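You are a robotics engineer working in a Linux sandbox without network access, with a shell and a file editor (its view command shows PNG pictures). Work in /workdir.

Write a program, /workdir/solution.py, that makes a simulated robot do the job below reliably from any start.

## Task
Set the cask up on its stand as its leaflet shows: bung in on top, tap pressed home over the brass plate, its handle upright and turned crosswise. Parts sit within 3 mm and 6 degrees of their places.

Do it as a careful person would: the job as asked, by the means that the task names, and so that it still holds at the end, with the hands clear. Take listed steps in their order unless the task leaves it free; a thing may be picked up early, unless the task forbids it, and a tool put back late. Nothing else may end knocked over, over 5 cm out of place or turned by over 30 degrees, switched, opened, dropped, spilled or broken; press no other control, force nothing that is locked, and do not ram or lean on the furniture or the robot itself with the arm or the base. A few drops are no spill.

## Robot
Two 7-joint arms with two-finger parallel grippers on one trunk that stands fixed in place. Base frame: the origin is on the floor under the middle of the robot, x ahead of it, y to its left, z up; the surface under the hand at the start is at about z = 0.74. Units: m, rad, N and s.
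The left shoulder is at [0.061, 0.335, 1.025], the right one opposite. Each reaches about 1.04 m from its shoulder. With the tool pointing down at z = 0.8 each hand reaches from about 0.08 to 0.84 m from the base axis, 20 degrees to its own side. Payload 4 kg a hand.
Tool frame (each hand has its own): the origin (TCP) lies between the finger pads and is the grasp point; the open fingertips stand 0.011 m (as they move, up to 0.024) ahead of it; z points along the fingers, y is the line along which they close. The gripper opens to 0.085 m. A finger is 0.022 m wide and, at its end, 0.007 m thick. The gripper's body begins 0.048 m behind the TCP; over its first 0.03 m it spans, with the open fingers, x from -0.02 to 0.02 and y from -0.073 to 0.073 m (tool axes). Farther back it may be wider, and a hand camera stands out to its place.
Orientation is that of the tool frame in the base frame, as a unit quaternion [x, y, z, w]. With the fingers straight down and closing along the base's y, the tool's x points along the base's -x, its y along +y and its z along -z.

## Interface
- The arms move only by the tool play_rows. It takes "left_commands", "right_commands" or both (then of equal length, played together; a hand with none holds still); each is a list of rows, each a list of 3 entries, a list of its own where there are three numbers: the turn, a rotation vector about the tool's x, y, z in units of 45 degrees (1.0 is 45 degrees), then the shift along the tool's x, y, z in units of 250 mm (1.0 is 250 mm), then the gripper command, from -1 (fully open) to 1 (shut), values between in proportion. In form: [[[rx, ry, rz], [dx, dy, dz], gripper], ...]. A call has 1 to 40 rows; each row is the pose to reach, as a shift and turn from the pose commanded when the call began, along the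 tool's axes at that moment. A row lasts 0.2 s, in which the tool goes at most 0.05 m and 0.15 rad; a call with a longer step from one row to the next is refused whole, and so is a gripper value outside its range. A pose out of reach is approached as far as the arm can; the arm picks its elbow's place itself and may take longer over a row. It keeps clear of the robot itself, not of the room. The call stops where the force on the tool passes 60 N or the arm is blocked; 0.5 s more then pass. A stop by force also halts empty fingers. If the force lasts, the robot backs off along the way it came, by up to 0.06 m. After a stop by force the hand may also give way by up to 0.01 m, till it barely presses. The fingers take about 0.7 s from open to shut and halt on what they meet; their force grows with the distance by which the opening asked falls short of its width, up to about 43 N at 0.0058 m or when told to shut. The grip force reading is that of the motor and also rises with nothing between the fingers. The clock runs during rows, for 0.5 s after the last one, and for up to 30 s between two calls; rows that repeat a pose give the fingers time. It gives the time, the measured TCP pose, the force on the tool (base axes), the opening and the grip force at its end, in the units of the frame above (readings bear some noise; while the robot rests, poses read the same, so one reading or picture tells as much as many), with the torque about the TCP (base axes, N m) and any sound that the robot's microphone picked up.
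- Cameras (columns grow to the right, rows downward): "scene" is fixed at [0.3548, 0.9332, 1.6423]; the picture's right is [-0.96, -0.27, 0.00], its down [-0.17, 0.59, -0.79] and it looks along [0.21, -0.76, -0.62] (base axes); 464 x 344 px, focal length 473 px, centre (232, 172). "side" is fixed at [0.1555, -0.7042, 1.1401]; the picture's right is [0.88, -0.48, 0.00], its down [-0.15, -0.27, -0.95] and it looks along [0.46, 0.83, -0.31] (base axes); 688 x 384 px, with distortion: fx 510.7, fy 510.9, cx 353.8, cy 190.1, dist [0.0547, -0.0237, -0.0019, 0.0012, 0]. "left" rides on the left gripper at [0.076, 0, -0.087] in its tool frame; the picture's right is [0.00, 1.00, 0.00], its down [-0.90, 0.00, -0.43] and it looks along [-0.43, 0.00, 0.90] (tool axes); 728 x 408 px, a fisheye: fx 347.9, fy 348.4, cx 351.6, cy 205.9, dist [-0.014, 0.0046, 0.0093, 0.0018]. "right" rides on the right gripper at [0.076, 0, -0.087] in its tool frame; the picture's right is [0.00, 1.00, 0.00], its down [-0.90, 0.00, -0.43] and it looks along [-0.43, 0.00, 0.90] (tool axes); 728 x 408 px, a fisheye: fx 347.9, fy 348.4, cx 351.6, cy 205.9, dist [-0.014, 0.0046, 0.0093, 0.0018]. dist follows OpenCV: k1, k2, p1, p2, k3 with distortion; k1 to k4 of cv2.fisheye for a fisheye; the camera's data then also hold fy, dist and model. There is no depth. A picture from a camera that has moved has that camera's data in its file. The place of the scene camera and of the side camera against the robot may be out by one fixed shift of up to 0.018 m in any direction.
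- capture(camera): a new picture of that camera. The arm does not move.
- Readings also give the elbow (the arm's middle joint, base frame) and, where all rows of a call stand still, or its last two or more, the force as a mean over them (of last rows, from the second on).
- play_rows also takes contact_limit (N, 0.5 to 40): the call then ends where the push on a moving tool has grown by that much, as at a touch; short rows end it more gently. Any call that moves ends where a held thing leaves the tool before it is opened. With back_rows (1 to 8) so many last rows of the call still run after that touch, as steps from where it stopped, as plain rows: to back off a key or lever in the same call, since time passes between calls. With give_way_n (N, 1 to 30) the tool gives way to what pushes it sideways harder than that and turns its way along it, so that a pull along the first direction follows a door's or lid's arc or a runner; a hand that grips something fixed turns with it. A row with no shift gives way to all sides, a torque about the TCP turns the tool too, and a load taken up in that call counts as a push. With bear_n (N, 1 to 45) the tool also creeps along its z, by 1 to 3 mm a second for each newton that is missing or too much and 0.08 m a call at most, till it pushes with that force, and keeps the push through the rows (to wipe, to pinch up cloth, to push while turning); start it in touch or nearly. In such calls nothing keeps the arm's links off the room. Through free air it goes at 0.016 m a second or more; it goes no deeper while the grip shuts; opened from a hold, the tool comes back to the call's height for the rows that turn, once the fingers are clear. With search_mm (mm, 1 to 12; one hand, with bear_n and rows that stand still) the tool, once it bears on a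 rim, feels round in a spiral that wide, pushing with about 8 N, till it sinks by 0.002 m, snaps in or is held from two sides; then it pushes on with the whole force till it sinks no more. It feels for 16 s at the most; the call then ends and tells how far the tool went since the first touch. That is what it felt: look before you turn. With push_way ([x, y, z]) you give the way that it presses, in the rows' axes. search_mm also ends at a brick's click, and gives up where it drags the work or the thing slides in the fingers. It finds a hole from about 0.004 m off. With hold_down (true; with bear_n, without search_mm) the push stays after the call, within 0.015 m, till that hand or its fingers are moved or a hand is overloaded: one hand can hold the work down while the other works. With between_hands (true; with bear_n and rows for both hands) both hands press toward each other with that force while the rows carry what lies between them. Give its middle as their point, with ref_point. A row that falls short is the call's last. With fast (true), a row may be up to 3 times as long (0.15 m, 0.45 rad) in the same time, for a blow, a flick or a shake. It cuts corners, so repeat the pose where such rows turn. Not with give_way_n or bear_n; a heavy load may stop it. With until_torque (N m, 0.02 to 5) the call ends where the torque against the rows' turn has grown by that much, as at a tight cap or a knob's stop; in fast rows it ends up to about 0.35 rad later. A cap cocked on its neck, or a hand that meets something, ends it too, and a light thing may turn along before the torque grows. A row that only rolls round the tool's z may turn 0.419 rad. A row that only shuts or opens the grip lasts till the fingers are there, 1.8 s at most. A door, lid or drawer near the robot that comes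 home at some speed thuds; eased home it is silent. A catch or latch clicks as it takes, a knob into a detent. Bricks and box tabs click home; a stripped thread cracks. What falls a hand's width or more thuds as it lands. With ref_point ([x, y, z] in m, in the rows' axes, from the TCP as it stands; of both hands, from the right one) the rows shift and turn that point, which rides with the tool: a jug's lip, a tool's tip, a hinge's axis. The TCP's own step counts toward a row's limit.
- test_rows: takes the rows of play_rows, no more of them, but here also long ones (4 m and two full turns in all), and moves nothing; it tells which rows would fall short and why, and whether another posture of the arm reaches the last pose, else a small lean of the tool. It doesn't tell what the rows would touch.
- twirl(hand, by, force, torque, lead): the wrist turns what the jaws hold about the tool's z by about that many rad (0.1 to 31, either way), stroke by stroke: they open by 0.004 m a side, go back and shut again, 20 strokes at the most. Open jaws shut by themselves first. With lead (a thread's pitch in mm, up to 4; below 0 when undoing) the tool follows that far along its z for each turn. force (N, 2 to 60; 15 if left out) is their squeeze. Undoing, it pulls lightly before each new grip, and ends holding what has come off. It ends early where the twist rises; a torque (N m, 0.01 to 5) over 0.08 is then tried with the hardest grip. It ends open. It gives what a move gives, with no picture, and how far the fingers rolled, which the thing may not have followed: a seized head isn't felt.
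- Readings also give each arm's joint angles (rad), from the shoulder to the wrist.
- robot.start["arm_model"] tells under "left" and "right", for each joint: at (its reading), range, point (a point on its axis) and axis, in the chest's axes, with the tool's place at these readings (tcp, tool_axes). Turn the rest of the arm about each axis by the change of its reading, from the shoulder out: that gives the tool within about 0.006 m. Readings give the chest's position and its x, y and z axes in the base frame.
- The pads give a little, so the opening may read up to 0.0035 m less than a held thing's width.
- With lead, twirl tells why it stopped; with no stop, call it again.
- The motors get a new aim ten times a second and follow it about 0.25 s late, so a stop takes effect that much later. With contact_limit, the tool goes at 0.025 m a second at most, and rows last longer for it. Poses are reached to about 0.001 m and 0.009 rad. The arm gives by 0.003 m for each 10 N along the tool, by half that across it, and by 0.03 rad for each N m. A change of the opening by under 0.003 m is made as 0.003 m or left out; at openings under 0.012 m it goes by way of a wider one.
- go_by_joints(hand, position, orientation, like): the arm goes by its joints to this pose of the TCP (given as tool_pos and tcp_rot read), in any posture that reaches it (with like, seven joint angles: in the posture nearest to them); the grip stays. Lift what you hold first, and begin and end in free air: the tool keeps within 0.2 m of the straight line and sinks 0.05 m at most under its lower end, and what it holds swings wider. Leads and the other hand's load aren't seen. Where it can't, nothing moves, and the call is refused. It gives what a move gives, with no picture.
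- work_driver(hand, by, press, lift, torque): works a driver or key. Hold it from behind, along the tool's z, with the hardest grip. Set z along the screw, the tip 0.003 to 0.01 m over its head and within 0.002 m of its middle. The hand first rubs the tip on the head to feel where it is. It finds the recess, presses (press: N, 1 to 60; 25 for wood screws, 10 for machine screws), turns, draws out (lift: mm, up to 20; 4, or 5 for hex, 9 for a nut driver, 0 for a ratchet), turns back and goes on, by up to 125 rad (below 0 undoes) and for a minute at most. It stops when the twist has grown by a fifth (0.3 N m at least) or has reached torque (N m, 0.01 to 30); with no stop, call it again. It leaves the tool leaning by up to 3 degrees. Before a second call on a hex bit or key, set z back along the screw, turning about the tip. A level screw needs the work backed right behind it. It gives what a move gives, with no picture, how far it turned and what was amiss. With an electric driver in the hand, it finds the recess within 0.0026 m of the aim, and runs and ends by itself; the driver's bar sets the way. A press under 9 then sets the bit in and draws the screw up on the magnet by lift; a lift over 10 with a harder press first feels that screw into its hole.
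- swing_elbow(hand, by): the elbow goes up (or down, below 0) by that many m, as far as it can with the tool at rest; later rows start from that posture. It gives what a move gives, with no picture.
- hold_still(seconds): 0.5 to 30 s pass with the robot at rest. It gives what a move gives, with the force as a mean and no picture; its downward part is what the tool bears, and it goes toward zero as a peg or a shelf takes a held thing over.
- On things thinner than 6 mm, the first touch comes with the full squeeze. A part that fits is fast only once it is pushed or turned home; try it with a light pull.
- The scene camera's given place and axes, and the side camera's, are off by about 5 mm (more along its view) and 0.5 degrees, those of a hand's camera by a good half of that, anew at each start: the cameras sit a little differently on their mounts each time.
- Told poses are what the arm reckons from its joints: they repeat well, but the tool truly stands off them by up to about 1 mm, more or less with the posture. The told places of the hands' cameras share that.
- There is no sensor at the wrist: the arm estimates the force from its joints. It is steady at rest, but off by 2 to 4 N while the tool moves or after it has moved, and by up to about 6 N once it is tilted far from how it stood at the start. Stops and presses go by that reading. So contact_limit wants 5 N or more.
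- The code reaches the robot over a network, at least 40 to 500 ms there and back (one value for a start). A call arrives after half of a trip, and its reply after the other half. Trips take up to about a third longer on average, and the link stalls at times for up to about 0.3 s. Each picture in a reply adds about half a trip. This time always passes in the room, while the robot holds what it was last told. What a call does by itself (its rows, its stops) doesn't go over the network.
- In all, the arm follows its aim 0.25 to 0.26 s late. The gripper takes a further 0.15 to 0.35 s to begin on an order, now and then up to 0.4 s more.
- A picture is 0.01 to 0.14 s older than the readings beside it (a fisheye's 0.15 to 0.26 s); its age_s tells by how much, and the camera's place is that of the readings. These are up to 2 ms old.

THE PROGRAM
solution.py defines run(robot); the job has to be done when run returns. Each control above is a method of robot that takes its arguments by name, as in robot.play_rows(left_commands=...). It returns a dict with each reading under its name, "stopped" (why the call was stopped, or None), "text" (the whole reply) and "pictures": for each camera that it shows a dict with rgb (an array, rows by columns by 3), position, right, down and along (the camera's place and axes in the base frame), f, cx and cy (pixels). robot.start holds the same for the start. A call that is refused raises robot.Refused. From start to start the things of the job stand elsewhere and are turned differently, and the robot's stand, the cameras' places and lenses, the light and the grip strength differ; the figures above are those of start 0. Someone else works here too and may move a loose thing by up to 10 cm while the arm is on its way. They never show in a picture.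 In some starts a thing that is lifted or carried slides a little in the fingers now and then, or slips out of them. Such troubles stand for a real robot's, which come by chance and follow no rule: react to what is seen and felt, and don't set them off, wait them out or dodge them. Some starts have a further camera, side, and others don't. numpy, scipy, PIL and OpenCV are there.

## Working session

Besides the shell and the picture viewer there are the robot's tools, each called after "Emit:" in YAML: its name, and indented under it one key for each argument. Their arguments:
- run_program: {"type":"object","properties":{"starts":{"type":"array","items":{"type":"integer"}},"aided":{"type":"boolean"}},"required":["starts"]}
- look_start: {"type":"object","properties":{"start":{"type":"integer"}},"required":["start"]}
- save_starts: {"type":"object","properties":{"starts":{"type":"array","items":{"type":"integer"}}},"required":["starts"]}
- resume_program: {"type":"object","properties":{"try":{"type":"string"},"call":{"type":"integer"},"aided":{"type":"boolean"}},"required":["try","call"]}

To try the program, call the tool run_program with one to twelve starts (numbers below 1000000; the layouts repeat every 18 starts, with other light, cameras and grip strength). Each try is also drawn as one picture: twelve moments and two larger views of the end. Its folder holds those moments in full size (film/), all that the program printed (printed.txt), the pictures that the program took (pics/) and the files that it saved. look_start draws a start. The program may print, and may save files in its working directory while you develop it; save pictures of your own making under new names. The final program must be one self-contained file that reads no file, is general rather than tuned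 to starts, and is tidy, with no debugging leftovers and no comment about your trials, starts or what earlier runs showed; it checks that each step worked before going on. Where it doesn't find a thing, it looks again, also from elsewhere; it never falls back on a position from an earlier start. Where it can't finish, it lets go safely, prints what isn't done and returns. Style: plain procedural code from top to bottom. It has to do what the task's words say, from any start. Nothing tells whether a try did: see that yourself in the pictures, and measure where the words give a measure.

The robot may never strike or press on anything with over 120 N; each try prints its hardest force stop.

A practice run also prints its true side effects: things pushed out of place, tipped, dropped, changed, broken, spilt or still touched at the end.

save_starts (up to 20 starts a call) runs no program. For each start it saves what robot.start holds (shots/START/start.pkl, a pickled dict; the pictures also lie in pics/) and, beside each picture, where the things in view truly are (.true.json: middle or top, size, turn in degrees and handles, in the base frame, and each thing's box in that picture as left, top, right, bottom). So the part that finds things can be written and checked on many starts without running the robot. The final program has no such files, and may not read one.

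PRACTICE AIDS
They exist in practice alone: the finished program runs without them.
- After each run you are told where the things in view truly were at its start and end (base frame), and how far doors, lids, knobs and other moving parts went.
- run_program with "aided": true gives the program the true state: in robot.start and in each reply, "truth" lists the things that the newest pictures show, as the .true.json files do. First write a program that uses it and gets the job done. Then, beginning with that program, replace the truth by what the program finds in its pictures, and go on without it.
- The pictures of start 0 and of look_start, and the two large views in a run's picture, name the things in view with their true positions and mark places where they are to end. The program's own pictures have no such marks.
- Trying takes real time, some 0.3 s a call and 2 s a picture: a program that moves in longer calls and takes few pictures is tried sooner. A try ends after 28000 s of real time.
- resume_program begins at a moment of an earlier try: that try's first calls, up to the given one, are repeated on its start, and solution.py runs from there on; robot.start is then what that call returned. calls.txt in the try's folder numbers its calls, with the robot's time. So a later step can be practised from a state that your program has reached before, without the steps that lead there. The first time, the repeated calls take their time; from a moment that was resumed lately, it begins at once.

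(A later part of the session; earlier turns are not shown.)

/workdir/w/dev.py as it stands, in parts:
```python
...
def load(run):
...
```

```bash
cd /workdir && ls . w runs && cat w/mk.sh w/hook.py w/e6.py w/dev.py w/replay.py w/pr.sh w/mont.py
```

```text
.:
pics
runs
shots
solution.py
src
start0
w

runs:
002_start7
003_start7
004_start7
005_start7
006_start7
007_start7
008_start7
009_start7
010_start7
011_start7
012_start7
013_start11
013_start15
013_start4
013_start5
014_start10
014_start6
015_start6
016_start4
016_start9

w:
all13.pkl
base.py
bundle.pkl
bundle.py
cam.py
dev.py
e1.py
e2.py
e3.py
e4.py
e5.py
e6.py
fix.py
hook.py
kin.py
m1.png
m2.png
mk.sh
mont.py
mount7.pkl
post.py
pr.sh
replay.py
t1.py
t10.py
t2.py
t3.py
t4.py
t5.py
t6.py
t7.py
t8.py
t9.py
#!/bin/bash
cd /workdir; cat src/[a-y]_*.py "$@" > solution.py; python3 -c "import ast;ast.parse(open('solution.py').read())"


import pickle as _pk
_look=look; _n=[0]
def look(hand):
    r=robot.capture(camera=hand); p=r['pictures'][hand]
    _pk.dump({'pic':{k:(cv2.imencode('.png',v)[1] if k=='rgb' else v) for k,v in p.items()},'hand':hand,'tool':shift(-bias[hand])@tool(hand),'bias':dict(bias),'w':width(hand),'truth':r.get('truth'),'world':dict(world),'mount':dict(mount),'held':dict(held),'clock':now['clock']},open('v%03d.pkl'%_n[0],'wb'))
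    v=make_view(hand,p,shift(-bias[hand])@tool(hand),width(hand)); v['truth']=r.get('truth'); v['n']=_n[0]; _n[0]+=1
    return v
def ps(T): return '%s %s'%(np.round(T[:3,3]*1000,1).tolist(),np.round(np.degrees(Rotation.from_matrix(T[:3,:3]).as_rotvec()),1).tolist())
def extra(r): return [l for l in r['text'].split('\n') if not l.startswith(('left_','right_','chest','clock'))]
class Spy:
    def __init__(s,r): s.r=r; s.start=r.start; s.Refused=r.Refused; s.last=''
    def __getattr__(s,n):
        f=getattr(s.r,n)
        def g(**k):
            try: o=f(**k)
            except s.Refused as e: print('REFUSED',n,e); raise
            if n=='test_rows': s.last=o['text']
            return o
        return g
import time
TRUE={}
def truth_now():
    out={}
    for t in robot.capture(camera='scene').get('truth') or []:
        if t['name'] in('cask cradle','small oak cask','tap handle','wooden bung','wooden cask tap','cask plinth','cask leaflet'): out.setdefault(t['name'].split()[-1],[]).append(t)
    return out
def errors(names=None):
    T=truth_now(); o=[]
    for n in names or world:
        if kind(n) in T and n in world:
            P=world[n]@shift(0.0965,0,0.133) if n=='leaflet' else world[n]
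            t=min(T[kind(n)],key=lambda t:np.linalg.norm(P[:3,3]-t['centre']))
            o.append('%s %s %.0f'%(n[:6],np.round((P[:3,3]-t['centre'])*1000,1).tolist(),(heading(P)-t['yaw'])%180-90 if n!='bung' else 0))
    print('  err',' | '.join(o))
_search=search
def search(views,name,*a,**k):
    t=time.time(); s=_search(views,name,*a,**k); print('  search %s: %.2f (%d views, %.0fs)'%(name,s,len(views),time.time()-t)); return s
def run(r):
    global robot
    robot=Spy(r); note(r.start)
    for h in SIDE: aim[h]=tool(h); asked[h]=WIDE; mount[h]=np.eye(4)
    t=time.time()
    try: survey()
    except Trouble as e: print('TROUBLE',e)
    print('%.0f s robot, %.0f s real'%(now['clock'],time.time()-t)); errors()
import sys,glob,pickle,json,time
sys.path.insert(0,'/workdir/w')
from mont import mont
for f in sorted(glob.glob('/workdir/src/[a-y]_*.py')): exec(compile(open(f).read(),f,'exec'))
np.set_printoptions(precision=4,suppress=True,linewidth=170)
mount.update(left=np.eye(4),right=np.eye(4)); bias.update(left=np.zeros(3),right=np.zeros(3))
def toolof(r,h):
    T=np.eye(4); T[:3,:3]=Rotation.from_quat(r[h+'_tcp_rot']).as_matrix(); T[:3,3]=r[h+'_tool_pos']; return T
CM=np.eye(4); _a=np.radians(25.55); CM[:3,:3]=np.array([[0,1,0],[-np.cos(_a),0,-np.sin(_a)],[-np.sin(_a),0,np.cos(_a)]]).T; CM[:3,3]=[0.076,0,-0.0865]
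def lv(f,h='right',w=None):
    d=pickle.load(open(glob.glob('/workdir/runs/'+f.replace('/','*/')+'.pkl')[0],'rb'))
    v=make_view(h,d['pic'],None,w if w is not None else d['r'].get(h+'_width',0.085)); v['tool']=v['told']@inverse(CM); v['truth']=d.get('truth'); return v
def draw(v,names=None,s=2,crop=None):
    im=cv2.resize(np.clip(v['image'],0,255).astype(np.uint8)[:,:,::-1],None,fx=s,fy=s,interpolation=cv2.INTER_CUBIC)
    for n in names or world:
        P,T=visible_outline(v,n,world[n])
        if len(P)==0: continue
        q,nn,o,st=match_edges(v,P,T,2)
        for a,b,c in zip(q,o,st):
            cv2.circle(im,tuple(np.round(((a+0.5)*s-0.5)*16).astype(int)),16,(0,255,0) if c>0.5 and abs(b)<1.3 else (0,0,255),-1,cv2.LINE_AA,4)
    if crop is not None:
        c=project(v,world[crop[0]][:3,3]); r=crop[1]*s; im=cv2.getRectSubPix(im,(2*r,2*r),tuple((c*s).tolist()))
    return im
def ps(T): return '%s %s'%(np.round(T[:3,3]*1000,2),np.round(np.degrees(Rotation.from_matrix(T[:3,:3]).as_rotvec()),2))
def groups(views,name,span=2):
    """mean miss (mm) per edge group as a best shift vector, for tuning sizes"""
    k=kind(name); keep=EDGES[k],SHAPES[k]
    items=[('e',e) for e in keep[1][0]]+[('s',s) for s in keep[1][1]]
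    for t,e in items:
        EDGES[k]=e if t=='e' else keep[0][:0]; SHAPES[k]=(keep[1][0],[e] if t=='s' else [])
        J=[];O=[]
        for v in views:
            pose=v.get('pose',world[name])
            P,T=visible_outline(v,name,pose)
            if len(P)<1: continue
            q,n,o,st=match_edges(v,P,T,span)
            pull=np.stack([((project(v,P+1e-5*a)-q)*n).sum(1)/1e-5 for a in(X,Y,Z)],1)@pose[:3,:3]
            L=apply(inverse(pose),P)
            if t=='s': rad=unit(L-np.outer(L@e[0],e[0]))
            elif np.ptp(e[:,3:6],axis=0).max()>1: rad=unit(L-e[:,:3].mean(0)); ax=unit(np.cross(e[0,3:6],e[3,3:6])); rad=unit(rad-np.outer(rad@ax,ax))
            else: rad=0*L
            ok=st>0.6; J.append(np.c_[pull,(pull*rad).sum(1)][ok]/1000); O.append(o[ok])
        if J and sum(map(len,O))>8:
            J=np.vstack(J);O=np.concatenate(O); x=np.zeros(4)
            for it in range(5):
                W=J.T/(1+((O-J@x)/0.6)**2); x=np.linalg.solve(W@J+np.eye(4)*1.0,W@O)
            if t=='s' or len(e)>3: print('  ',t,np.round(e[:,:3].mean(0)*1000,1) if t=='e' else (e[1].mean(),e[2].mean()),'n',len(O),'dxyz,dr',np.round(x,2),'rms %.2f'%np.std(O-J@x))
    EDGES[k],SHAPES[k]=keep
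def load(run):
    V=[]
    for f in sorted(glob.glob('/workdir/runs/%s/v[0-9]*.pkl'%run)):
        d=pickle.load(open(f,'rb')); p=d['pic']; p['rgb']=cv2.imdecode(p['rgb'],1)
        v=make_view(d['hand'],p,d['tool'],d['w'])
        for k in('truth','world','mount','held','clock'): v[k]=d[k]
        v['bias']=d.get('bias',dict(bias)); v['carried']={x[0]:d['world'][x[0]] for x in d['held'].values()}
        v['n']=len(V); V.append(v)
    return V
def from_truth(V):
    W={}
    for v in V:
        cr=sorted([t for t in v['truth'] if 'cradle' in t['name']],key=lambda t:t['centre'][0])
        for t in v['truth']:
            k=t['name'].split()[-1]; T=shift(t['centre'])@turn(Z,t['yaw']+90)
            if k=='cradle':
                if len(cr)==2: W['near cradle' if t is cr[0] else 'far cradle']=T
            elif 'cask work board'==t['name']: W[k]=shift(0,0,-0.011)@T
            elif k=='handle' and t['tilt']>60: W[k]=shift(t['centre'])@turn(Z,t['yaw']+90)@turn(Y,-90)
            elif t['name']=='cask leaflet': W[k]=T@shift(-0.0965,0,-0.133)
            elif k in SHAPES and k not in('leaflet','board'): W[k]=T
    return W
def rgb(v): return np.clip(v['image'],0,255).astype(np.uint8)[:,:,::-1].copy()

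def start_views(i):
    s=pickle.load(open('/workdir/shots/%d/start.pkl'%i,'rb')); V=[]
    for h in SIDE:
        v=make_view(h,s['pictures'][h],toolof(s,h),0.085); V.append(v)
        v['truth']=json.load(open('/workdir/shots/%d/pics/000_%s.true.json'%(i,h)))['things']+json.load(open('/workdir/shots/%d/pics/000_scene.true.json'%i))['things']
        v['truth']=list({(t['name'],tuple(t['centre'])):t for t in v['truth']}.values())
    return V

def state(v):
    for a,k in((world,'world'),(mount,'mount'),(held,'held'),(bias,'bias')): a.clear(); a.update(v[k])
"""offline: run survey() on saved survey views"""
exec(open('/workdir/w/dev.py').read())
_s=search
def search(views,name,*a,**k):
    t=time.time(); s=_s(views,name,*a,**k); LOG.append('%s %.2f/%.0fs'%(name[:6],s,time.time()-t)); return s
for run in sys.argv[1:]:
    V=load(run)[:11]; T=from_truth(V); Q=list(V); LOG=[]; world.clear(); held.clear()
    mount.update(left=np.eye(4),right=np.eye(4)); bias.update(left=np.zeros(3),right=np.zeros(3)); aim.update(left=np.eye(4),right=np.eye(4))
    drive=lambda *a,**k:None; look=lambda h:Q.pop(0); look_at=lambda *a:[Q.pop(0)] if Q else []
    try: survey()
    except Trouble as e: LOG.append(str(e))
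    T['first cradle']=T.get('far cradle'); T['second cradle']=T.get('near cradle')
    print(run,(bias['left']*1000).round(1),*LOG,'| err',*['%s %.1f'%(n[:4],1000*apart(T[n],world[n])[0]) for n in world if T.get(n) is not None])
#!/bin/bash
d=$(ls -d /workdir/runs/$1*)
sed -e "s/\"[a-z]* joints allow a turn[^\"]*\",\? \?//g" -e 's/; the commanded pose[^|"]*//'  -e 's/stop: None //' -e 's/, / /g' $d/printed.txt | grep -v "TEXT \[\]"
import cv2,sys,numpy as np
def mont(files,cols,out,scale=1.0,labels=None):
    ims=[cv2.imread(f) if isinstance(f,str) else f for f in files]
    h=max(i.shape[0] for i in ims); w=max(i.shape[1] for i in ims)
    rows=(len(ims)+cols-1)//cols
    M=np.zeros((rows*h,cols*w,3),np.uint8)
    for k,i in enumerate(ims):
        i=i.copy()
        if labels: cv2.putText(i,str(labels[k]),(5,20),0,0.7,(0,255,255),2)
        M[k//cols*h:k//cols*h+i.shape[0],k%cols*w:k%cols*w+i.shape[1]]=i
    if scale!=1: M=cv2.resize(M,None,fx=scale,fy=scale,interpolation=cv2.INTER_CUBIC if scale>1 else cv2.INTER_AREA)
    cv2.imwrite(out,M)
```

```bash
cd /workdir && cat w/e4.py | head -120; echo ------; cat w/e3.py | head -150; ls start0/pics; cat w/kin.py | head -60
```

```text
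def run(r):
    global robot
    robot=r; note(r.start)
    for h in SIDE: aim[h]=tool(h); asked[h]=WIDE; mount[h]=np.eye(4)
    drive({'right':[shift(0.37,-0.14,1.09)@turn(Z,-5)@DOWN],'left':[shift(0.37,0.24,1.09)@turn(Z,5)@DOWN]},rest=2)
    T={}
    for h in SIDE:
        for t in look(h)['truth']: T[t['name']]=t
    B=vec(*T['cask plinth']['centre']); B[2]=0.76
    def go(h,p):
        try: move(h,p,rest=2)
        except Trouble as e: print('TROUBLE',e,ps(p),ps(tool(h)),extra(now))
        look(h)
    if abs(B[0]-0.509)<0.01:
        for p in ([shift(0.5,-0.1,0.9)@DOWN],[shift(0.5,-0.1,0.9)@turn(Z,40)@DOWN],[shift(0.5,-0.1,0.9)@DOWN,shift(0.9,0.1,0.9)@DOWN]):
            t=reachable('right',p); print({k:v for k,v in t.items() if k!='pictures' and not k.startswith(('left_','right_','chest'))})
    drive({'left':[shift(0.35,0.5,1.1)@turn(Z,45)@DOWN]})
    for off,yaw,lean,d in (((-0.02,-0.24,0),-5,0,0.33),((0.02,-0.24,0),-90,0,0.33),((0.02,-0.22,0),-180,-15,0.33),((0,0,0),-170,-10,0.24),((0,0,0),-90,0,0.24),((0,0,0),-10,0,0.24)):
        go('right',viewpoint(B+off,yaw,lean,d))
    for n in ('tap handle','wooden bung','wooden cask tap'):
        if n in T:
            for yaw in (-30,-100,-170): go('right',viewpoint(vec(*T[n]['centre']),yaw,10 if yaw>-120 else 0,0.2))
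    go('right',viewpoint(B+(0.06,-0.2,0.02),-60,10,0.2))
    go('right',shift(0.35,-0.45,1.1)@turn(Z,-45)@DOWN)
    for off,yaw,lean,d in (((0,0.12,0),10,10,0.3),((0,0.14,0),90,0,0.3),((0,0.12,0),170,-10,0.3),((0,0.22,0.04),60,20,0.2),((0,0.22,0.04),10,25,0.2)):
        go('left',viewpoint(B+off,yaw,lean,d))
    print(now['clock'],extra(now))
------
def run(robot):
    init(robot); S['g']={'left':gw(0.076),'right':1}
    h='right'
    step([0.01,0,0],[0,0,0]); grip(h,0.045,3)
    both(pose('left')[0]+[0.0,0.07,0.1],pose('left')[1],pose('right')[0]+[-0.03,0,0.07],pose(h)[1],step=0.01)
    move('left',[0.45,0.38,1.05],DOWN); snap(h,'t9'); T=tell(h)
    hd=A([0.554,-0.23,0.75]); bg=A([0.345,-0.153,0.75])
    tp=A(T['wooden cask tap'][0]['centre']); k=A(T['small oak cask'][0]['centre'])
    move(h,[0.42,-0.1,0.95])
    for i,yaw in enumerate((-23,-68)):
        R=rz(yaw)@ry(-30)@DOWN; move(h,view_pose(hd+[0,0,0.025],R,0.17),R,hold=1,g=-1); snap(h,'hv%d'%i)
    Y=rz(157-180-90)
    R=Y@ry(-10)@DOWN; off=A([-0.005,0,0.0555]); g=hd+Y@off
    move(h,g+[0,0,0.06],R,g=gw(0.06),hold=1); snap(h,'h0'); move(h,g,R,step=0.01); settle(h,g,R); snap(h,'h1'); grip(h,0,3); show('grip'); snap(h,'h2'); tell(h,'handle')
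    move(h,g+[0,0,0.12],R,step=0.02)
    R=ry(-10)@DOWN; q=tp+[-0.0095,0,0.011+0.003]+off
    move(h,[q[0]-0.02,q[1],0.94],R,step=0.02); snap(h,'h3'); move(h,q,R,step=0.01); settle(h,q,R); snap(h,'h4')
    N=('tap handle','wooden cask tap','small oak cask'); sh('over',N)
    for i in range(12):
        step([0,0,0],[0,0,-0.003]); sh('down',N)
        if S['r']['right_wrist_force'][2]>5: break
    snap(h,'h5')
    step([0,0,0],[0,0,0.003]); grip(h,0.055,3); move(h,pose(h)[0]+[-0.02,0,0.06],step=0.01); sh('left',N); snap(h,'h6')
    move(h,[0.42,-0.1,0.95],DOWN)
    R=rz(-90)@ry(-30)@DOWN; move(h,view_pose(bg+[0,0,0.02],R,0.18),R,hold=1,g=-1); snap(h,'bv0')
    R=DOWN; off=A([0,0,0.036]); g=bg+off
    move(h,g+[0,0,0.06],R,g=gw(0.06),hold=1); snap(h,'b0'); move(h,g,R,step=0.01); settle(h,g,R); grip(h,0,3); show('grip'); snap(h,'b2')
    move(h,g+[0,0,0.17],R,step=0.02); q=k+[0,0,0.053+0.003]+off
    move(h,[q[0],q[1],0.96],R,step=0.02); snap(h,'b3'); move(h,q,R,step=0.01); settle(h,q,R); snap(h,'b4')
    N=('wooden bung','small oak cask'); sh('over',N)
    for i in range(20):
        step([0,0,0],[0,0,-0.003]); sh('down',N)
        if S['r']['right_wrist_force'][2]>35: break
    snap(h,'b5'); step([0,0,0],[0,0,0.015]); grip(h,0.055,3); move(h,pose(h)[0]+[-0.0,0,0.06],step=0.01); snap(h,'b6'); snap('side','b6s')
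000_left.json
000_left.png
000_right.json
000_right.png
000_scene.json
000_scene.png
000_side.json
000_side.png
import numpy as np, pickle
from scipy.spatial.transform import Rotation as Rot
A=np.array
M=pickle.load(open('/workdir/shots/7/start.pkl','rb'))['arm_model']
CH=A([0,0,1.0248])
def fk(h,q):
    m=M[h]; R=np.eye(3); t=np.zeros(3); P=[];Z=[]
    for i in range(7):
        p=R@A(m['point'][i])+t; a=R@A(m['axis'][i]); a/=np.linalg.norm(a)
        P.append(p+CH); Z.append(a)
        Q=Rot.from_rotvec(a*(q[i]-m['at'][i])).as_matrix()
        R=Q@R; t=Q@(t-p)+p
    return R@A(m['tcp'])+t+CH,R@A(m['tool_axes']).T,A(P),A(Z)
def tau(h,q,F,at=None):
    p,R,P,Z=fk(h,q)
    if at is None: at=p
    return A([Z[i]@np.cross(at-P[i],F) for i in range(7)])
```

View /workdir/start0/pics/000_scene.png

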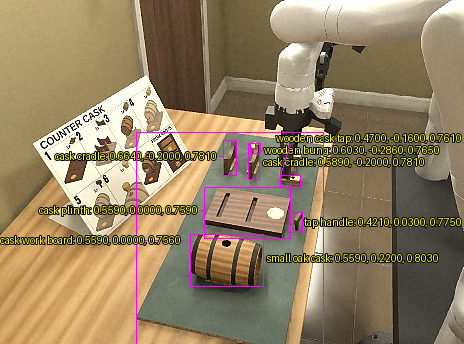

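```bash
cd /workdir && cat w/e2.py; echo -----; cat w/base.py | head -70; for r in 011 012; do echo == $r; w/pr.sh $r | cut -c1-260 | head -50; done
```

```text
def run(robot):
    init(robot)
    T={}
    for t in robot.start['truth']: T.setdefault(t['name'],[]).append(t)
    B=A(T['cask plinth'][0]['centre'])
    move('left',[0.45,0.38,1.05],DOWN)
    h='right'; R=rz(-90)@DOWN
    for i,(yaw,dx,dy) in enumerate([(0,-0.02,0),(0,0.05,0.03),(-90,0,0),(-45,0,0),(-170,0,0)]):
        move(h,[B[0]+dx,B[1]+dy,0.9],rz(yaw)@DOWN,hold=1); snap(h,'pl%d'%i)
    cr=sorted([A(t['centre']) for t in T['cask cradle']],key=lambda c:-c[0])
    for k,(c,sx) in enumerate(zip(cr,(0.07,-0.01))):
        move(h,[c[0],c[1],0.88],R,g=gw(0.04),hold=1); snap(h,'c%d_a'%k)
        p=A([c[0],c[1],0.75+0.040])
        move(h,p,R,step=0.02); settle(h,p,R); show('at'); snap(h,'c%d_b'%k)
        grip(h,0,3); show('gripped'); tail(); snap(h,'c%d_c'%k)
        move(h,p+[0,0,0.085],R,step=0.02); show('lifted'); snap(h,'c%d_d'%k)
        q=A([B[0]+sx,B[1],0.768+0.040+0.004])
        move(h,[q[0],q[1],p[2]+0.085],R); move(h,q,R,step=0.02); settle(h,q,R); show('over'); snap(h,'c%d_e'%k); tell(h,'cradle')
        move(h,q-[0,0,0.022],R,step=0.002,contact_limit=8); show('down'); tail()
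        play(right_commands=[[[0,0,0],[0,0,0],1]]*4,bear_n=15,search_mm=3); show('search'); tail()
        snap(h,'c%d_f'%k)
        grip(h,0.04,3); show('open')
        move(h,[q[0],q[1],0.89],R,step=0.02); snap(h,'c%d_g'%k); tell(h)
    c=A(T['small oak cask'][0]['centre'])
    Rr=rx(40)@rz(-90)@DOWN; Rl=rx(-40)@rz(90)@DOWN
    S['g']={'left':gw(0.05),'right':gw(0.05)}
    both(c+[0,0.1,0.15],Rl,c+[0,-0.1,0.15],Rr); show('above'); snap('left','k0l'); snap('right','k0r')
    both(c+[0,0.085,0.01],Rl,c+[0,-0.085,0.01],Rr,step=0.02); show('beside'); snap('left','k1l'); snap('right','k1r')
    print(S['r']['text'])
-----
import numpy as np, cv2, pickle
from scipy.spatial.transform import Rotation as Rot
A=np.array
DOWN=A([[-1.,0,0],[0,1,0],[0,0,-1]])
S={}
def rz(d): return Rot.from_euler('z',d,degrees=True).as_matrix()
def ry(d): return Rot.from_euler('y',d,degrees=True).as_matrix()
def rx(d): return Rot.from_euler('x',d,degrees=True).as_matrix()
def init(robot):
    S['robot']=robot; S['r']=robot.start; S['g']={h:1-2*min(0.085,robot.start[h+'_width'])/0.085 for h in('left','right')}
    S['n']=0
def pose(h):
    r=S['r']; return A(r[h+'_tool_pos']),Rot.from_quat(r[h+'_tcp_rot']).as_matrix()
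def rows_to(h,p,R,g,n=None,step=0.04,astep=0.13):
    p0,R0=pose(h)
    d=R0.T@(A(p)-p0); w=Rot.from_matrix(R0.T@R).as_rotvec()
    if n is None: n=max(1,int(np.ceil(max(np.linalg.norm(d)/step,np.linalg.norm(w)/astep))))
    return [[(w*k/n/(np.pi/4)).tolist(),(d*k/n/0.25).tolist(),float(g)] for k in range(1,n+1)]
def show(tag=''):
    r=S['r']
    print(tag,'t=%.1f'%r['clock'],'stop:',r['stopped'],*['| %s p%s F%s T%s w%.4f g%.0f'%(h[0],r[h+'_tool_pos'],r[h+'_wrist_force'],r[h+'_ft_torque'],r[h+'_width'],r[h+'_gripper_force']) for h in('left','right')])
def play(**kw):
    S['r']=S['robot'].play_rows(**kw); return S['r']
def move(h,p,R=None,g=None,step=0.04,astep=0.13,hold=0,**kw):
    if R is None: R=pose(h)[1]
    if g is not None: S['g'][h]=g
    rows=rows_to(h,p,R,S['g'][h],step=step,astep=astep)
    rows+= [rows[-1]]*hold
    return play(**{h+'_commands':rows},**kw)
def gw(w): return float(np.clip(1-2*w/0.085,-1,1))
def grip(h,w,n=4):
    S['g'][h]=gw(w)
    return play(**{h+'_commands':[[[0,0,0],[0,0,0],S['g'][h]]]*n})
def snap(cam,name):
    r=S['robot'].capture(camera=cam); p=r['pictures'][cam]
    pickle.dump({'pic':p,'r':{k:v for k,v in S['r'].items() if k!='pictures'},'truth':r.get('truth')},open(name+'.pkl','wb'))
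    cv2.imwrite(name+'.png',p['rgb'][:,:,::-1])
    return r
CAMP=A([0.076,0,-0.087]); CAMZ=A([-0.43,0,0.9])/np.hypot(.43,.9)
def view_pose(target,R,dist):
    return A(target)-R@(CAMZ*dist+CAMP)
def settle(h,p,R,n=3,tol=0.0003):
    for i in range(n):
        p0,R0=pose(h)
        e=np.linalg.norm(p0-p); a=np.linalg.norm(Rot.from_matrix(R0.T@R).as_rotvec())
        if e<tol and a<0.003: break
        move(h,p,R)
    p0,R0=pose(h); print('   settle',i,np.round((p0-p)*1000,2),np.round(Rot.from_matrix(R0@R.T).as_rotvec()*57.3,2))
def truth(cam='scene'):
    r=S['robot'].capture(camera=cam); T={}
    for t in r['truth']: T.setdefault(t['name'],[]).append(t)
    return T
def tell(cam='scene',only=None):
    T=truth(cam)
    print('   TRUTH',[(k.split()[-1],t['centre'],t['yaw'],t['tilt']) for k in T for t in T[k] if 'board' not in k and 'leaflet' not in k and (only is None or only in k)])
    return T
def both(pl,Rl,pr,Rr,step=0.04,astep=0.13,**kw):
    n=max(len(rows_to('left',pl,Rl,0,step=step,astep=astep)),len(rows_to('right',pr,Rr,0,step=step,astep=astep)))
    return play(left_commands=rows_to('left',pl,Rl,S['g']['left'],n),right_commands=rows_to('right',pr,Rr,S['g']['right'],n),**kw)
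def tail():
    print('   TEXT',[l for l in S['r']['text'].split('\n') if not l.startswith(('left_','right_','chest','clock'))])
def heard(): return [l for l in S['r']['text'].split('\n') if l.startswith('heard')]
def sh(tag,names=('small oak cask','wooden cask tap','cask plinth'),cam='right'):
    r=S['r']; T=truth(cam); print(tag,r['left_tool_pos'],r['left_wrist_force'],r['right_tool_pos'],r['right_wrist_force'],(r['stopped'] or '')[:60],[(T[n][0]['centre'],T[n][0]['yaw'],T[n][0]['tilt']) for n in names if n in T],*heard())
def step(a,b,n=3):
    pl,L=pose('left'); pr,R=pose('right')
    play(left_commands=[[[0,0,0],(L.T@A(a)*k/n/0.25).tolist(),S['g']['left']] for k in range(1,n+1)],right_commands=[[[0,0,0],(R.T@A(b)*k/n/0.25).tolist(),S['g']['right']] for k in range(1,n+1)])
== 011
start [0.5874 0.0523 0.9162] [-0.9 0.6 0.8] [0.4111 0.0528 0.8667] [0.6 0.6 -2.4]  [([0.537 0.053 0.848] -90.0 90) ([0.435 0.053 0.848] -90.0 90) ([0.507 0.054 0.759] -90.0 0)]
hold [0.5879 0.052 0.9158] [-2.6 3.7 35.4] [0.4106 0.0528 0.867] [0.7 0.7 -2.5]  [([0.538 0.053 0.848] -90.0 89) ([0.434 0.053 0.849] -90.0 90) ([0.507 0.053 0.759] -90.0 0)]
in [0.5879 0.0519 0.9158] [-2.4 3.6 35.5] [0.4229 0.0527 0.8659] [-0.3 0.0 -1.2]  [([0.538 0.053 0.848] -90.0 90) ([0.447 0.052 0.848] -90.0 90) ([0.507 0.053 0.759] -90.0 0)]
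in [0.5889 0.0519 0.9159] [-1.2 2.3 35.5] [0.4352 0.0525 0.8672] [0.4 1.1 -2.0]  [([0.538 0.053 0.848] -90.0 89) ([0.459 0.053 0.849] -90.0 90) ([0.507 0.053 0.759] -90.0 0)]
push [0.5894 0.0516 0.9159] [0.8 1.8 34.6] [0.4359 0.0529 0.8674] [-3.4 1.1 -0.7]  [([0.539 0.053 0.848] -90.0 89) ([0.46 0.053 0.849] -90.0 90) ([0.507 0.053 0.759] -90.0 0)]
push [0.5899 0.0516 0.9159] [1.4 1.5 34.5] [0.4363 0.0533 0.8677] [-9.2 -0.8 3.0]  [([0.539 0.053 0.848] -90.0 89) ([0.46 0.053 0.849] -90.0 90) ([0.507 0.053 0.759] -90.0 0)]
push [0.5906 0.052 0.9158] [3.2 0.9 33.8] [0.437 0.0534 0.868] [-13.3 -2.4 3.3]  [([0.54 0.053 0.849] -90.0 89) ([0.461 0.053 0.85] -90.0 90) ([0.507 0.053 0.759] -90.0 0)]
push [0.591 0.0519 0.9158] [5.3 1.1 33.5] [0.4378 0.0536 0.8686] [-17.4 -3.6 4.0]  [([0.54 0.053 0.849] -90.0 88) ([0.461 0.053 0.85] -90.0 90) ([0.508 0.053 0.759] -90.0 0)]
push [0.5914 0.0519 0.9158] [6.3 1.0 33.4] [0.4382 0.0539 0.8686] [-20.0 -4.1 5.5]  [([0.541 0.053 0.849] -90.0 88) ([0.462 0.054 0.85] -90.0 90) ([0.508 0.053 0.759] -90.0 0)]
push [0.5922 0.0522 0.9158] [7.8 0.8 32.9] [0.4388 0.0544 0.8689] [-24.6 -4.7 7.0]  [([0.542 0.053 0.849] -90.0 88) ([0.463 0.054 0.85] -90.0 90) ([0.508 0.053 0.759] -90.0 0)]
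push [0.5931 0.0522 0.9159] [9.2 0.5 32.7] [0.4399 0.0542 0.8688] [-28.0 -4.7 7.9]  [([0.542 0.053 0.849] -90.0 88) ([0.463 0.054 0.85] -90.0 89) ([0.509 0.054 0.759] -90.0 0)]
push [0.5936 0.0526 0.9163] [7.9 2.1 34.6] [0.4427 0.0551 0.8672] [-4.1 -0.1 -1.1] stopped in row 4 (left hand): the held thing left the tool;  [([0.545 0.054 0.848] -91.0 90) ([0.466 0.055 0.849] -90.0 90) ([0.509 0.054 0.759] -90.0 0)]
[0.518 0.737 -0.684 1.651 0.946 0.948 1.515]
== 012
   TRUTH [('cradle' [0.497 0.054 0.786] -90.0 0) ('cradle' [0.577 0.055 0.786] -90.0 0) ('cask' [0.539 0.054 0.848] -89.0 90) ('handle' [0.554 -0.23 0.775] 157.0 0) ('bung' [0.345 -0.153 0.765] 37.0 0) ('tap' [0.461 0.053 0.848] -89.0 90) ('plinth' [0.507 0.05
   settle 2 [-0.55  0.4   0.5 ] [0.12 0.27 0.13]
grip t=205.4 | l p[0.4503 0.3786 1.0506] F[0.2 -1.7 -0.1] T[0.3 0.08 0.08] w0.0765 g0 | r p[0.5554 -0.225 0.806] F[-0.4 -0.6 -1.0] T[0.03 0.0 0.17] w0.0360 g44
   TRUTH [('handle' [0.554 -0.23 0.775] 157.0 0)]
   settle 2 [-0.2 -0.1 -0.2] [-0.2  -0.33 -0.36]
over [0.4503 0.3786 1.0506] [0.8 -0.6 -0.5] [0.4463 0.0529 0.9173] [0.2 0.1 -0.8]  [([0.452 0.053 0.887] -91.0 0) ([0.461 0.053 0.848] -89.0 90) ([0.539 0.054 0.848] -89.0 90)]
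down [0.4503 0.3786 1.0506] [0.8 -0.6 -0.4] [0.4463 0.0531 0.9146] [0.6 1.2 0.1]  [([0.452 0.053 0.884] -91.0 0) ([0.461 0.053 0.848] -89.0 90) ([0.539 0.054 0.848] -89.0 90)]
down [0.4503 0.3786 1.0506] [0.8 -0.8 -0.5] [0.4462 0.0531 0.9111] [1.5 -0.9 -1.3]  [([0.452 0.053 0.88] -91.0 0) ([0.461 0.053 0.848] -89.0 90) ([0.539 0.054 0.848] -89.0 90)]
down [0.4503 0.3786 1.0506] [0.8 -0.7 -0.4] [0.446 0.0531 0.9082] [-0.3 0.0 0.0]  [([0.451 0.053 0.877] -91.0 0) ([0.461 0.053 0.848] -89.0 90) ([0.539 0.054 0.848] -89.0 90)]
down [0.4503 0.3786 1.0506] [0.8 -0.6 -0.3] [0.4462 0.0531 0.9058] [-0.7 -0.3 -0.1]  [([0.451 0.053 0.875] -91.0 0) ([0.461 0.053 0.848] -89.0 90) ([0.539 0.054 0.848] -89.0 90)]
down [0.4503 0.3786 1.0506] [1.0 -0.7 -0.3] [0.4467 0.0526 0.9022] [-0.4 0.0 -1.0]  [([0.452 0.053 0.871] -91.0 0) ([0.461 0.053 0.848] -89.0 90) ([0.539 0.054 0.848] -89.0 90)]
down [0.4503 0.3786 1.0506] [0.8 -0.4 -0.2] [0.4465 0.0528 0.8996] [-0.3 -0.2 -0.9]  [([0.452 0.053 0.869] -91.0 0) ([0.461 0.053 0.848] -89.0 90) ([0.539 0.054 0.848] -89.0 90)]
down [0.4503 0.3786 1.0506] [1.0 -0.5 -0.6] [0.4465 0.053 0.8966] [-0.9 0.0 0.8]  [([0.452 0.053 0.866] -91.0 0) ([0.461 0.053 0.848] -89.0 90) ([0.539 0.054 0.848] -89.0 90)]
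down [0.4503 0.3786 1.0506] [0.9 -0.6 -0.4] [0.4467 0.0529 0.8932] [-0.2 -1.0 -0.3]  [([0.452 0.053 0.862] -91.0 0) ([0.461 0.053 0.848] -89.0 90) ([0.539 0.054 0.848] -89.0 90)]
down [0.4503 0.3786 1.0506] [0.9 -0.7 -0.5] [0.4465 0.0529 0.8901] [0.0 -0.8 -0.5]  [([0.452 0.053 0.859] -91.0 0) ([0.461 0.053 0.848] -89.0 90) ([0.539 0.054 0.848] -89.0 90)]
down [0.4503 0.3786 1.0506] [0.8 -0.7 -0.4] [0.4465 0.0526 0.8868] [-0.3 0.6 -0.4]  [([0.452 0.053 0.856] -91.0 0) ([0.461 0.053 0.848] -89.0 90) ([0.539 0.054 0.848] -89.0 90)]
down [0.4503 0.3786 1.0506] [0.8 -0.8 -0.5] [0.4467 0.0527 0.8839] [-0.4 0.8 -0.6]  [([0.452 0.053 0.853] -91.0 0) ([0.461 0.053 0.848] -89.0 90) ([0.539 0.054 0.848] -89.0 90)]
down [0.4502 0.3786 1.0507] [0.7 -0.5 -0.5] [0.4464 0.0531 0.8824] [0.6 0.4 3.2]  [([0.452 0.053 0.852] -91.0 0) ([0.461 0.053 0.848] -89.0 90) ([0.539 0.054 0.848] -89.0 90)]
left [0.4503 0.3786 1.0506] [0.8 -0.7 -0.4] [0.4265 0.0531 0.9439] [-1.1 -1.2 -1.7]  [([0.452 0.053 0.852] -90.0 0) ([0.461 0.053 0.848] -89.0 90) ([0.539 0.054 0.848] -89.0 90)]
   settle 2 [-0.2  0.4 -0.2] [ 0.34 -0.11  0.  ]
grip t=248.6 | l p[0.4501 0.3788 1.0506] F[-0.2 -0.7 0.5] T[0.3 0.02 -0.01] w0.0765 g0 | r p[0.3448 -0.1528 0.7858] F[1.1 -1.1 -0.7] T[0.16 0.28 0.14] w0.0315 g44
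   settle 2 [-0.2 -0.3 -0.5] [0.   0.23 0.11]
over [0.4501 0.3788 1.0506] [1.1 -1.5 0.6] [0.5388 0.0537 0.9395] [0.5 -1.1 -0.5]  [([0.539 0.054 0.919] 36.0 0) ([0.539 0.054 0.848] -89.0 90)]
down [0.4501 0.3787 1.0506] [0.9 -1.6 0.6] [0.5392 0.0543 0.9373] [0.3 0.2 -0.1]  [([0.54 0.054 0.917] 36.0 0) ([0.539 0.054 0.848] -89.0 90)]
down [0.4501 0.3787 1.0506] [0.8 -1.5 0.6] [0.5392 0.0549 0.9363] [1.1 -1.1 2.7]  [([0.54 0.054 0.916] 36.0 0) ([0.539 0.054 0.848] -89.0 90)]
down [0.45 0.3787 1.0507] [1.0 -1.6 0.5] [0.5393 0.055 0.9362] [0.4 -2.0 7.1]  [([0.54 0.055 0.916] 36.0 0) ([0.539 0.054 0.848] -89.0 90)]
down [0.4499 0.3787 1.0507] [0.9 -1.4 0.6] [0.539 0.0549 0.9362] [1.0 -0.3 9.8]  [([0.54 0.055 0.916] 36.0 1) ([0.539 0.054 0.848] -90.0 90)]
down [0.4498 0.3787 1.0508] [0.9 -1.5 0.5] [0.5392 0.0551 0.9362] [0.2 -1.1 13.7]  [([0.54 0.055 0.915] 36.0 1) ([0.54 0.054 0.848] -90.0 90)]
down [0.4498 0.3787 1.0508] [1.0 -1.2 0.5] [0.5393 0.0553 0.9361] [0.2 -1.8 17.6]  [([0.54 0.055 0.915] 36.0 1) ([0.54 0.054 0.848] -90.0 90)]
down [0.4497 0.3787 1.0508] [0.9 -1.4 0.5] [0.5397 0.0552 0.9361] [-0.5 -2.4 22.0]  [([0.54 0.055 0.915] 36.0 0) ([0.54 0.055 0.848] -90.0 90)]
down [0.4496 0.3787 1.0509] [0.7 -1.4 0.6] [0.5398 0.0554 0.9359] [-0.3 -1.9 25.2]  [([0.541 0.055 0.915] 36.0 0) ([0.54 0.055 0.848] -90.0 90)]
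down [0.4496 0.3787 1.0509] [0.9 -1.4 0.5] [0.54 0.0556 0.9358] [-0.5 -2.5 27.9]  [([0.541 0.056 0.915] 36.0 1) ([0.54 0.055 0.847] -90.0 90)]
down [0.4497 0.3792 1.05] [0.7 0.1 0.0] [0.5405 0.056 0.9345] [-1.3 -3.1 31.3]  [([0.541 0.056 0.915] 35.0 1) ([0.54 0.055 0.847] -90.0 90)]
down [0.4503 0.3789 1.0505] [1.4 1.6 0.3] [0.5407 0.0562 0.9324] [-1.2 -4.1 32.6]  [([0.541 0.056 0.915] 35.0 1) ([0.541 0.055 0.847] -90.0 90)]
down [0.4503 0.3789 1.0505] [1.3 1.6 0.5] [0.5409 0.056 0.9292] [-1.4 -3.3 34.3]  [([0.542 0.056 0.915] 34.0 1) ([0.541 0.055 0.847] -90.0 90)]
down [0.4503 0.3789 1.0505] [1.4 1.5 0.2] [0.5415 0.0564 0.9262] [-1.6 -3.3 33.3]  [([0.542 0.056 0.915] 34.0 1) ([0.541 0.055 0.847] -90.0 90)]
down [0.4503 0.3789 1.0505] [1.3 1.6 0.5] [0.5414 0.0562 0.9239] [1.0 -1.8 32.3]  [([0.542 0.056 0.915] 34.0 0) ([0.541 0.055 0.847] -90.0 90)]
down [0.4503 0.3789 1.0505] [1.2 1.7 0.6] [0.5412 0.0562 0.9218] [-0.3 -3.1 35.0]  [([0.542 0.056 0.915] 34.0 0) ([0.541 0.055 0.848] -90.0 90)]
down [0.4502 0.3788 1.0506] [1.2 1.4 0.4] [0.5413 0.0563 0.9217] [-0.5 -3.2 39.0]  [([0.542 0.056 0.915] 34.0 0) ([0.541 0.055 0.848] -90.0 90)]
```

```bash
cd /workdir && python3 - <<'E'
import json
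for i in range(18):
    T={}
    for c in ('scene','left','right'):
        for t in json.load(open('shots/%d/pics/000_%s.true.json'%(i,c)))['things']: T[(t['name'],tuple(t['centre']))]=t
    B=[t for t in T.values() if t['name']=='cask plinth'][0]['centre']
    s='%2d B %.3f %.3f |'%(i,B[0],B[1])
    for t in T.values():
        if t['name'] in('tap handle','wooden bung'): s+=' %s (%.0f,%.0f,%.0f) yaw %.0f tilt %.0f|'%(t['name'][-6:],1000*(t['centre'][0]-B[0]),1000*(t['centre'][1]-B[1]),1000*t['centre'][2],t['yaw'],t.get('tilt',0))
    print(s)
E
ls shots | head -40; python3 -c "
import json;print(json.dumps(json.load(open('/workdir/shots/0/pics/000_scene.true.json')))[:2500])"
```

```text
 0 B 0.559 0.000 | handle (-138,30,775) yaw -105 tilt 0| n bung (44,-286,765) yaw 48 tilt 0|
 1 B 0.459 0.000 | handle (19,-320,775) yaw -168 tilt 0| n bung (13,-116,765) yaw -151 tilt 0|
 2 B 0.459 0.050 | handle (-62,-395,765) yaw 135 tilt 0| n bung (-13,-310,765) yaw 144 tilt 0|
 3 B 0.509 0.050 | handle (34,-352,775) yaw -5 tilt 0| n bung (87,-320,765) yaw 85 tilt 0|
 4 B 0.559 0.000 | handle (173,-173,765) yaw -171 tilt 0| n bung (-40,-279,765) yaw -152 tilt 0|
 5 B 0.459 0.050 | handle (148,-280,756) yaw -87 tilt 90| n bung (-118,-328,765) yaw -14 tilt 0|
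 6 B 0.559 0.000 | handle (-106,-258,775) yaw -153 tilt 0| n bung (-142,-205,765) yaw -74 tilt 0|
 7 B 0.509 0.050 | handle (45,-280,775) yaw 157 tilt 0| n bung (-164,-203,765) yaw 37 tilt 0|
 8 B 0.459 0.100 | handle (135,-39,775) yaw 59 tilt 0| n bung (99,-303,765) yaw 123 tilt 0|
 9 B 0.459 -0.050 | handle (-145,-17,775) yaw -109 tilt 0| n bung (146,-174,765) yaw -53 tilt 0|
10 B 0.559 0.150 | handle (13,-319,775) yaw 127 tilt 0| n bung (-123,-324,765) yaw 91 tilt 0|
11 B 0.409 0.000 | handle (47,-345,775) yaw 94 tilt 0| n bung (144,-231,765) yaw 73 tilt 0|
12 B 0.459 0.100 | handle (-130,-270,775) yaw 121 tilt 0| n bung (-78,-110,765) yaw -136 tilt 0|
13 B 0.559 0.050 | handle (70,-284,775) yaw -56 tilt 0| n bung (105,-106,765) yaw 64 tilt 0|
14 B 0.559 0.150 | handle (-144,-124,775) yaw 164 tilt 0| n bung (-115,-353,765) yaw 86 tilt 0|
15 B 0.509 0.050 | handle (-78,99,775) yaw 13 tilt 0| n bung (-145,-343,765) yaw 118 tilt 0|
16 B 0.509 0.000 | handle (-108,-93,775) yaw -176 tilt 0| n bung (-149,19,765) yaw -85 tilt 0|
17 B 0.559 0.150 | handle (-65,-377,775) yaw 125 tilt 0| n bung (-14,-279,765) yaw 125 tilt 0|
0
1
10
11
12
13
14
15
16
17
2
3
4
5
6
7
8
9
{"time_s": 0.0, "things": [{"name": "cask cradle", "centre": [0.589, -0.2, 0.781], "size": [0.1, 0.012, 0.062], "yaw": -90.0, "tilt": 0, "foot_top_z": [0.75, 0.812], "box": [248, 143, 259, 179]}, {"name": "cask cradle", "centre": [0.664, -0.2, 0.781], "size": [0.1, 0.012, 0.062], "yaw": -90.0, "tilt": 0, "foot_top_z": [0.75, 0.812], "box": [223, 140, 236, 175]}, {"name": "small oak cask", "centre": [0.559, 0.22, 0.803], "size": [0.106, 0.106, 0.15], "yaw": -90.0, "tilt": 90, "foot_top_z": [0.75, 0.856], "box": [190, 234, 263, 286]}, {"name": "tap handle", "centre": [0.421, 0.03, 0.775], "size": [0.036, 0.013, 0.05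], "yaw": -105.0, "tilt": 0, "foot_top_z": [0.75, 0.8], "box": [293, 212, 302, 231]}, {"name": "wooden bung", "centre": [0.603, -0.286, 0.765], "size": [0.032, 0.032, 0.03], "yaw": 48.0, "tilt": 0, "foot_top_z": [0.75, 0.78], "box": [250, 143, 260, 153]}, {"name": "wooden cask tap", "centre": [0.47, -0.16, 0.761], "size": [0.022, 0.022, 0.058], "yaw": -90.0, "tilt": 90, "foot_top_z": [0.75, 0.772], "box": [280, 175, 300, 187]}, {"name": "cask plinth", "centre": [0.559, 0.0, 0.759], "size": [0.14, 0.21, 0.018], "yaw": -90.0, "tilt": 0, "foot_top_z": [0.75, 0.768], "box": [204, 187, 290, 238]}, {"name": "cask work board", "centre": [0.559, 0.0, 0.756], "size": [0.77, 0.33, 0.032], "yaw": -90.0, "tilt": 0, "foot_top_z": [0.74, 0.772], "box": [136, 132, 323, 344]}]}
```

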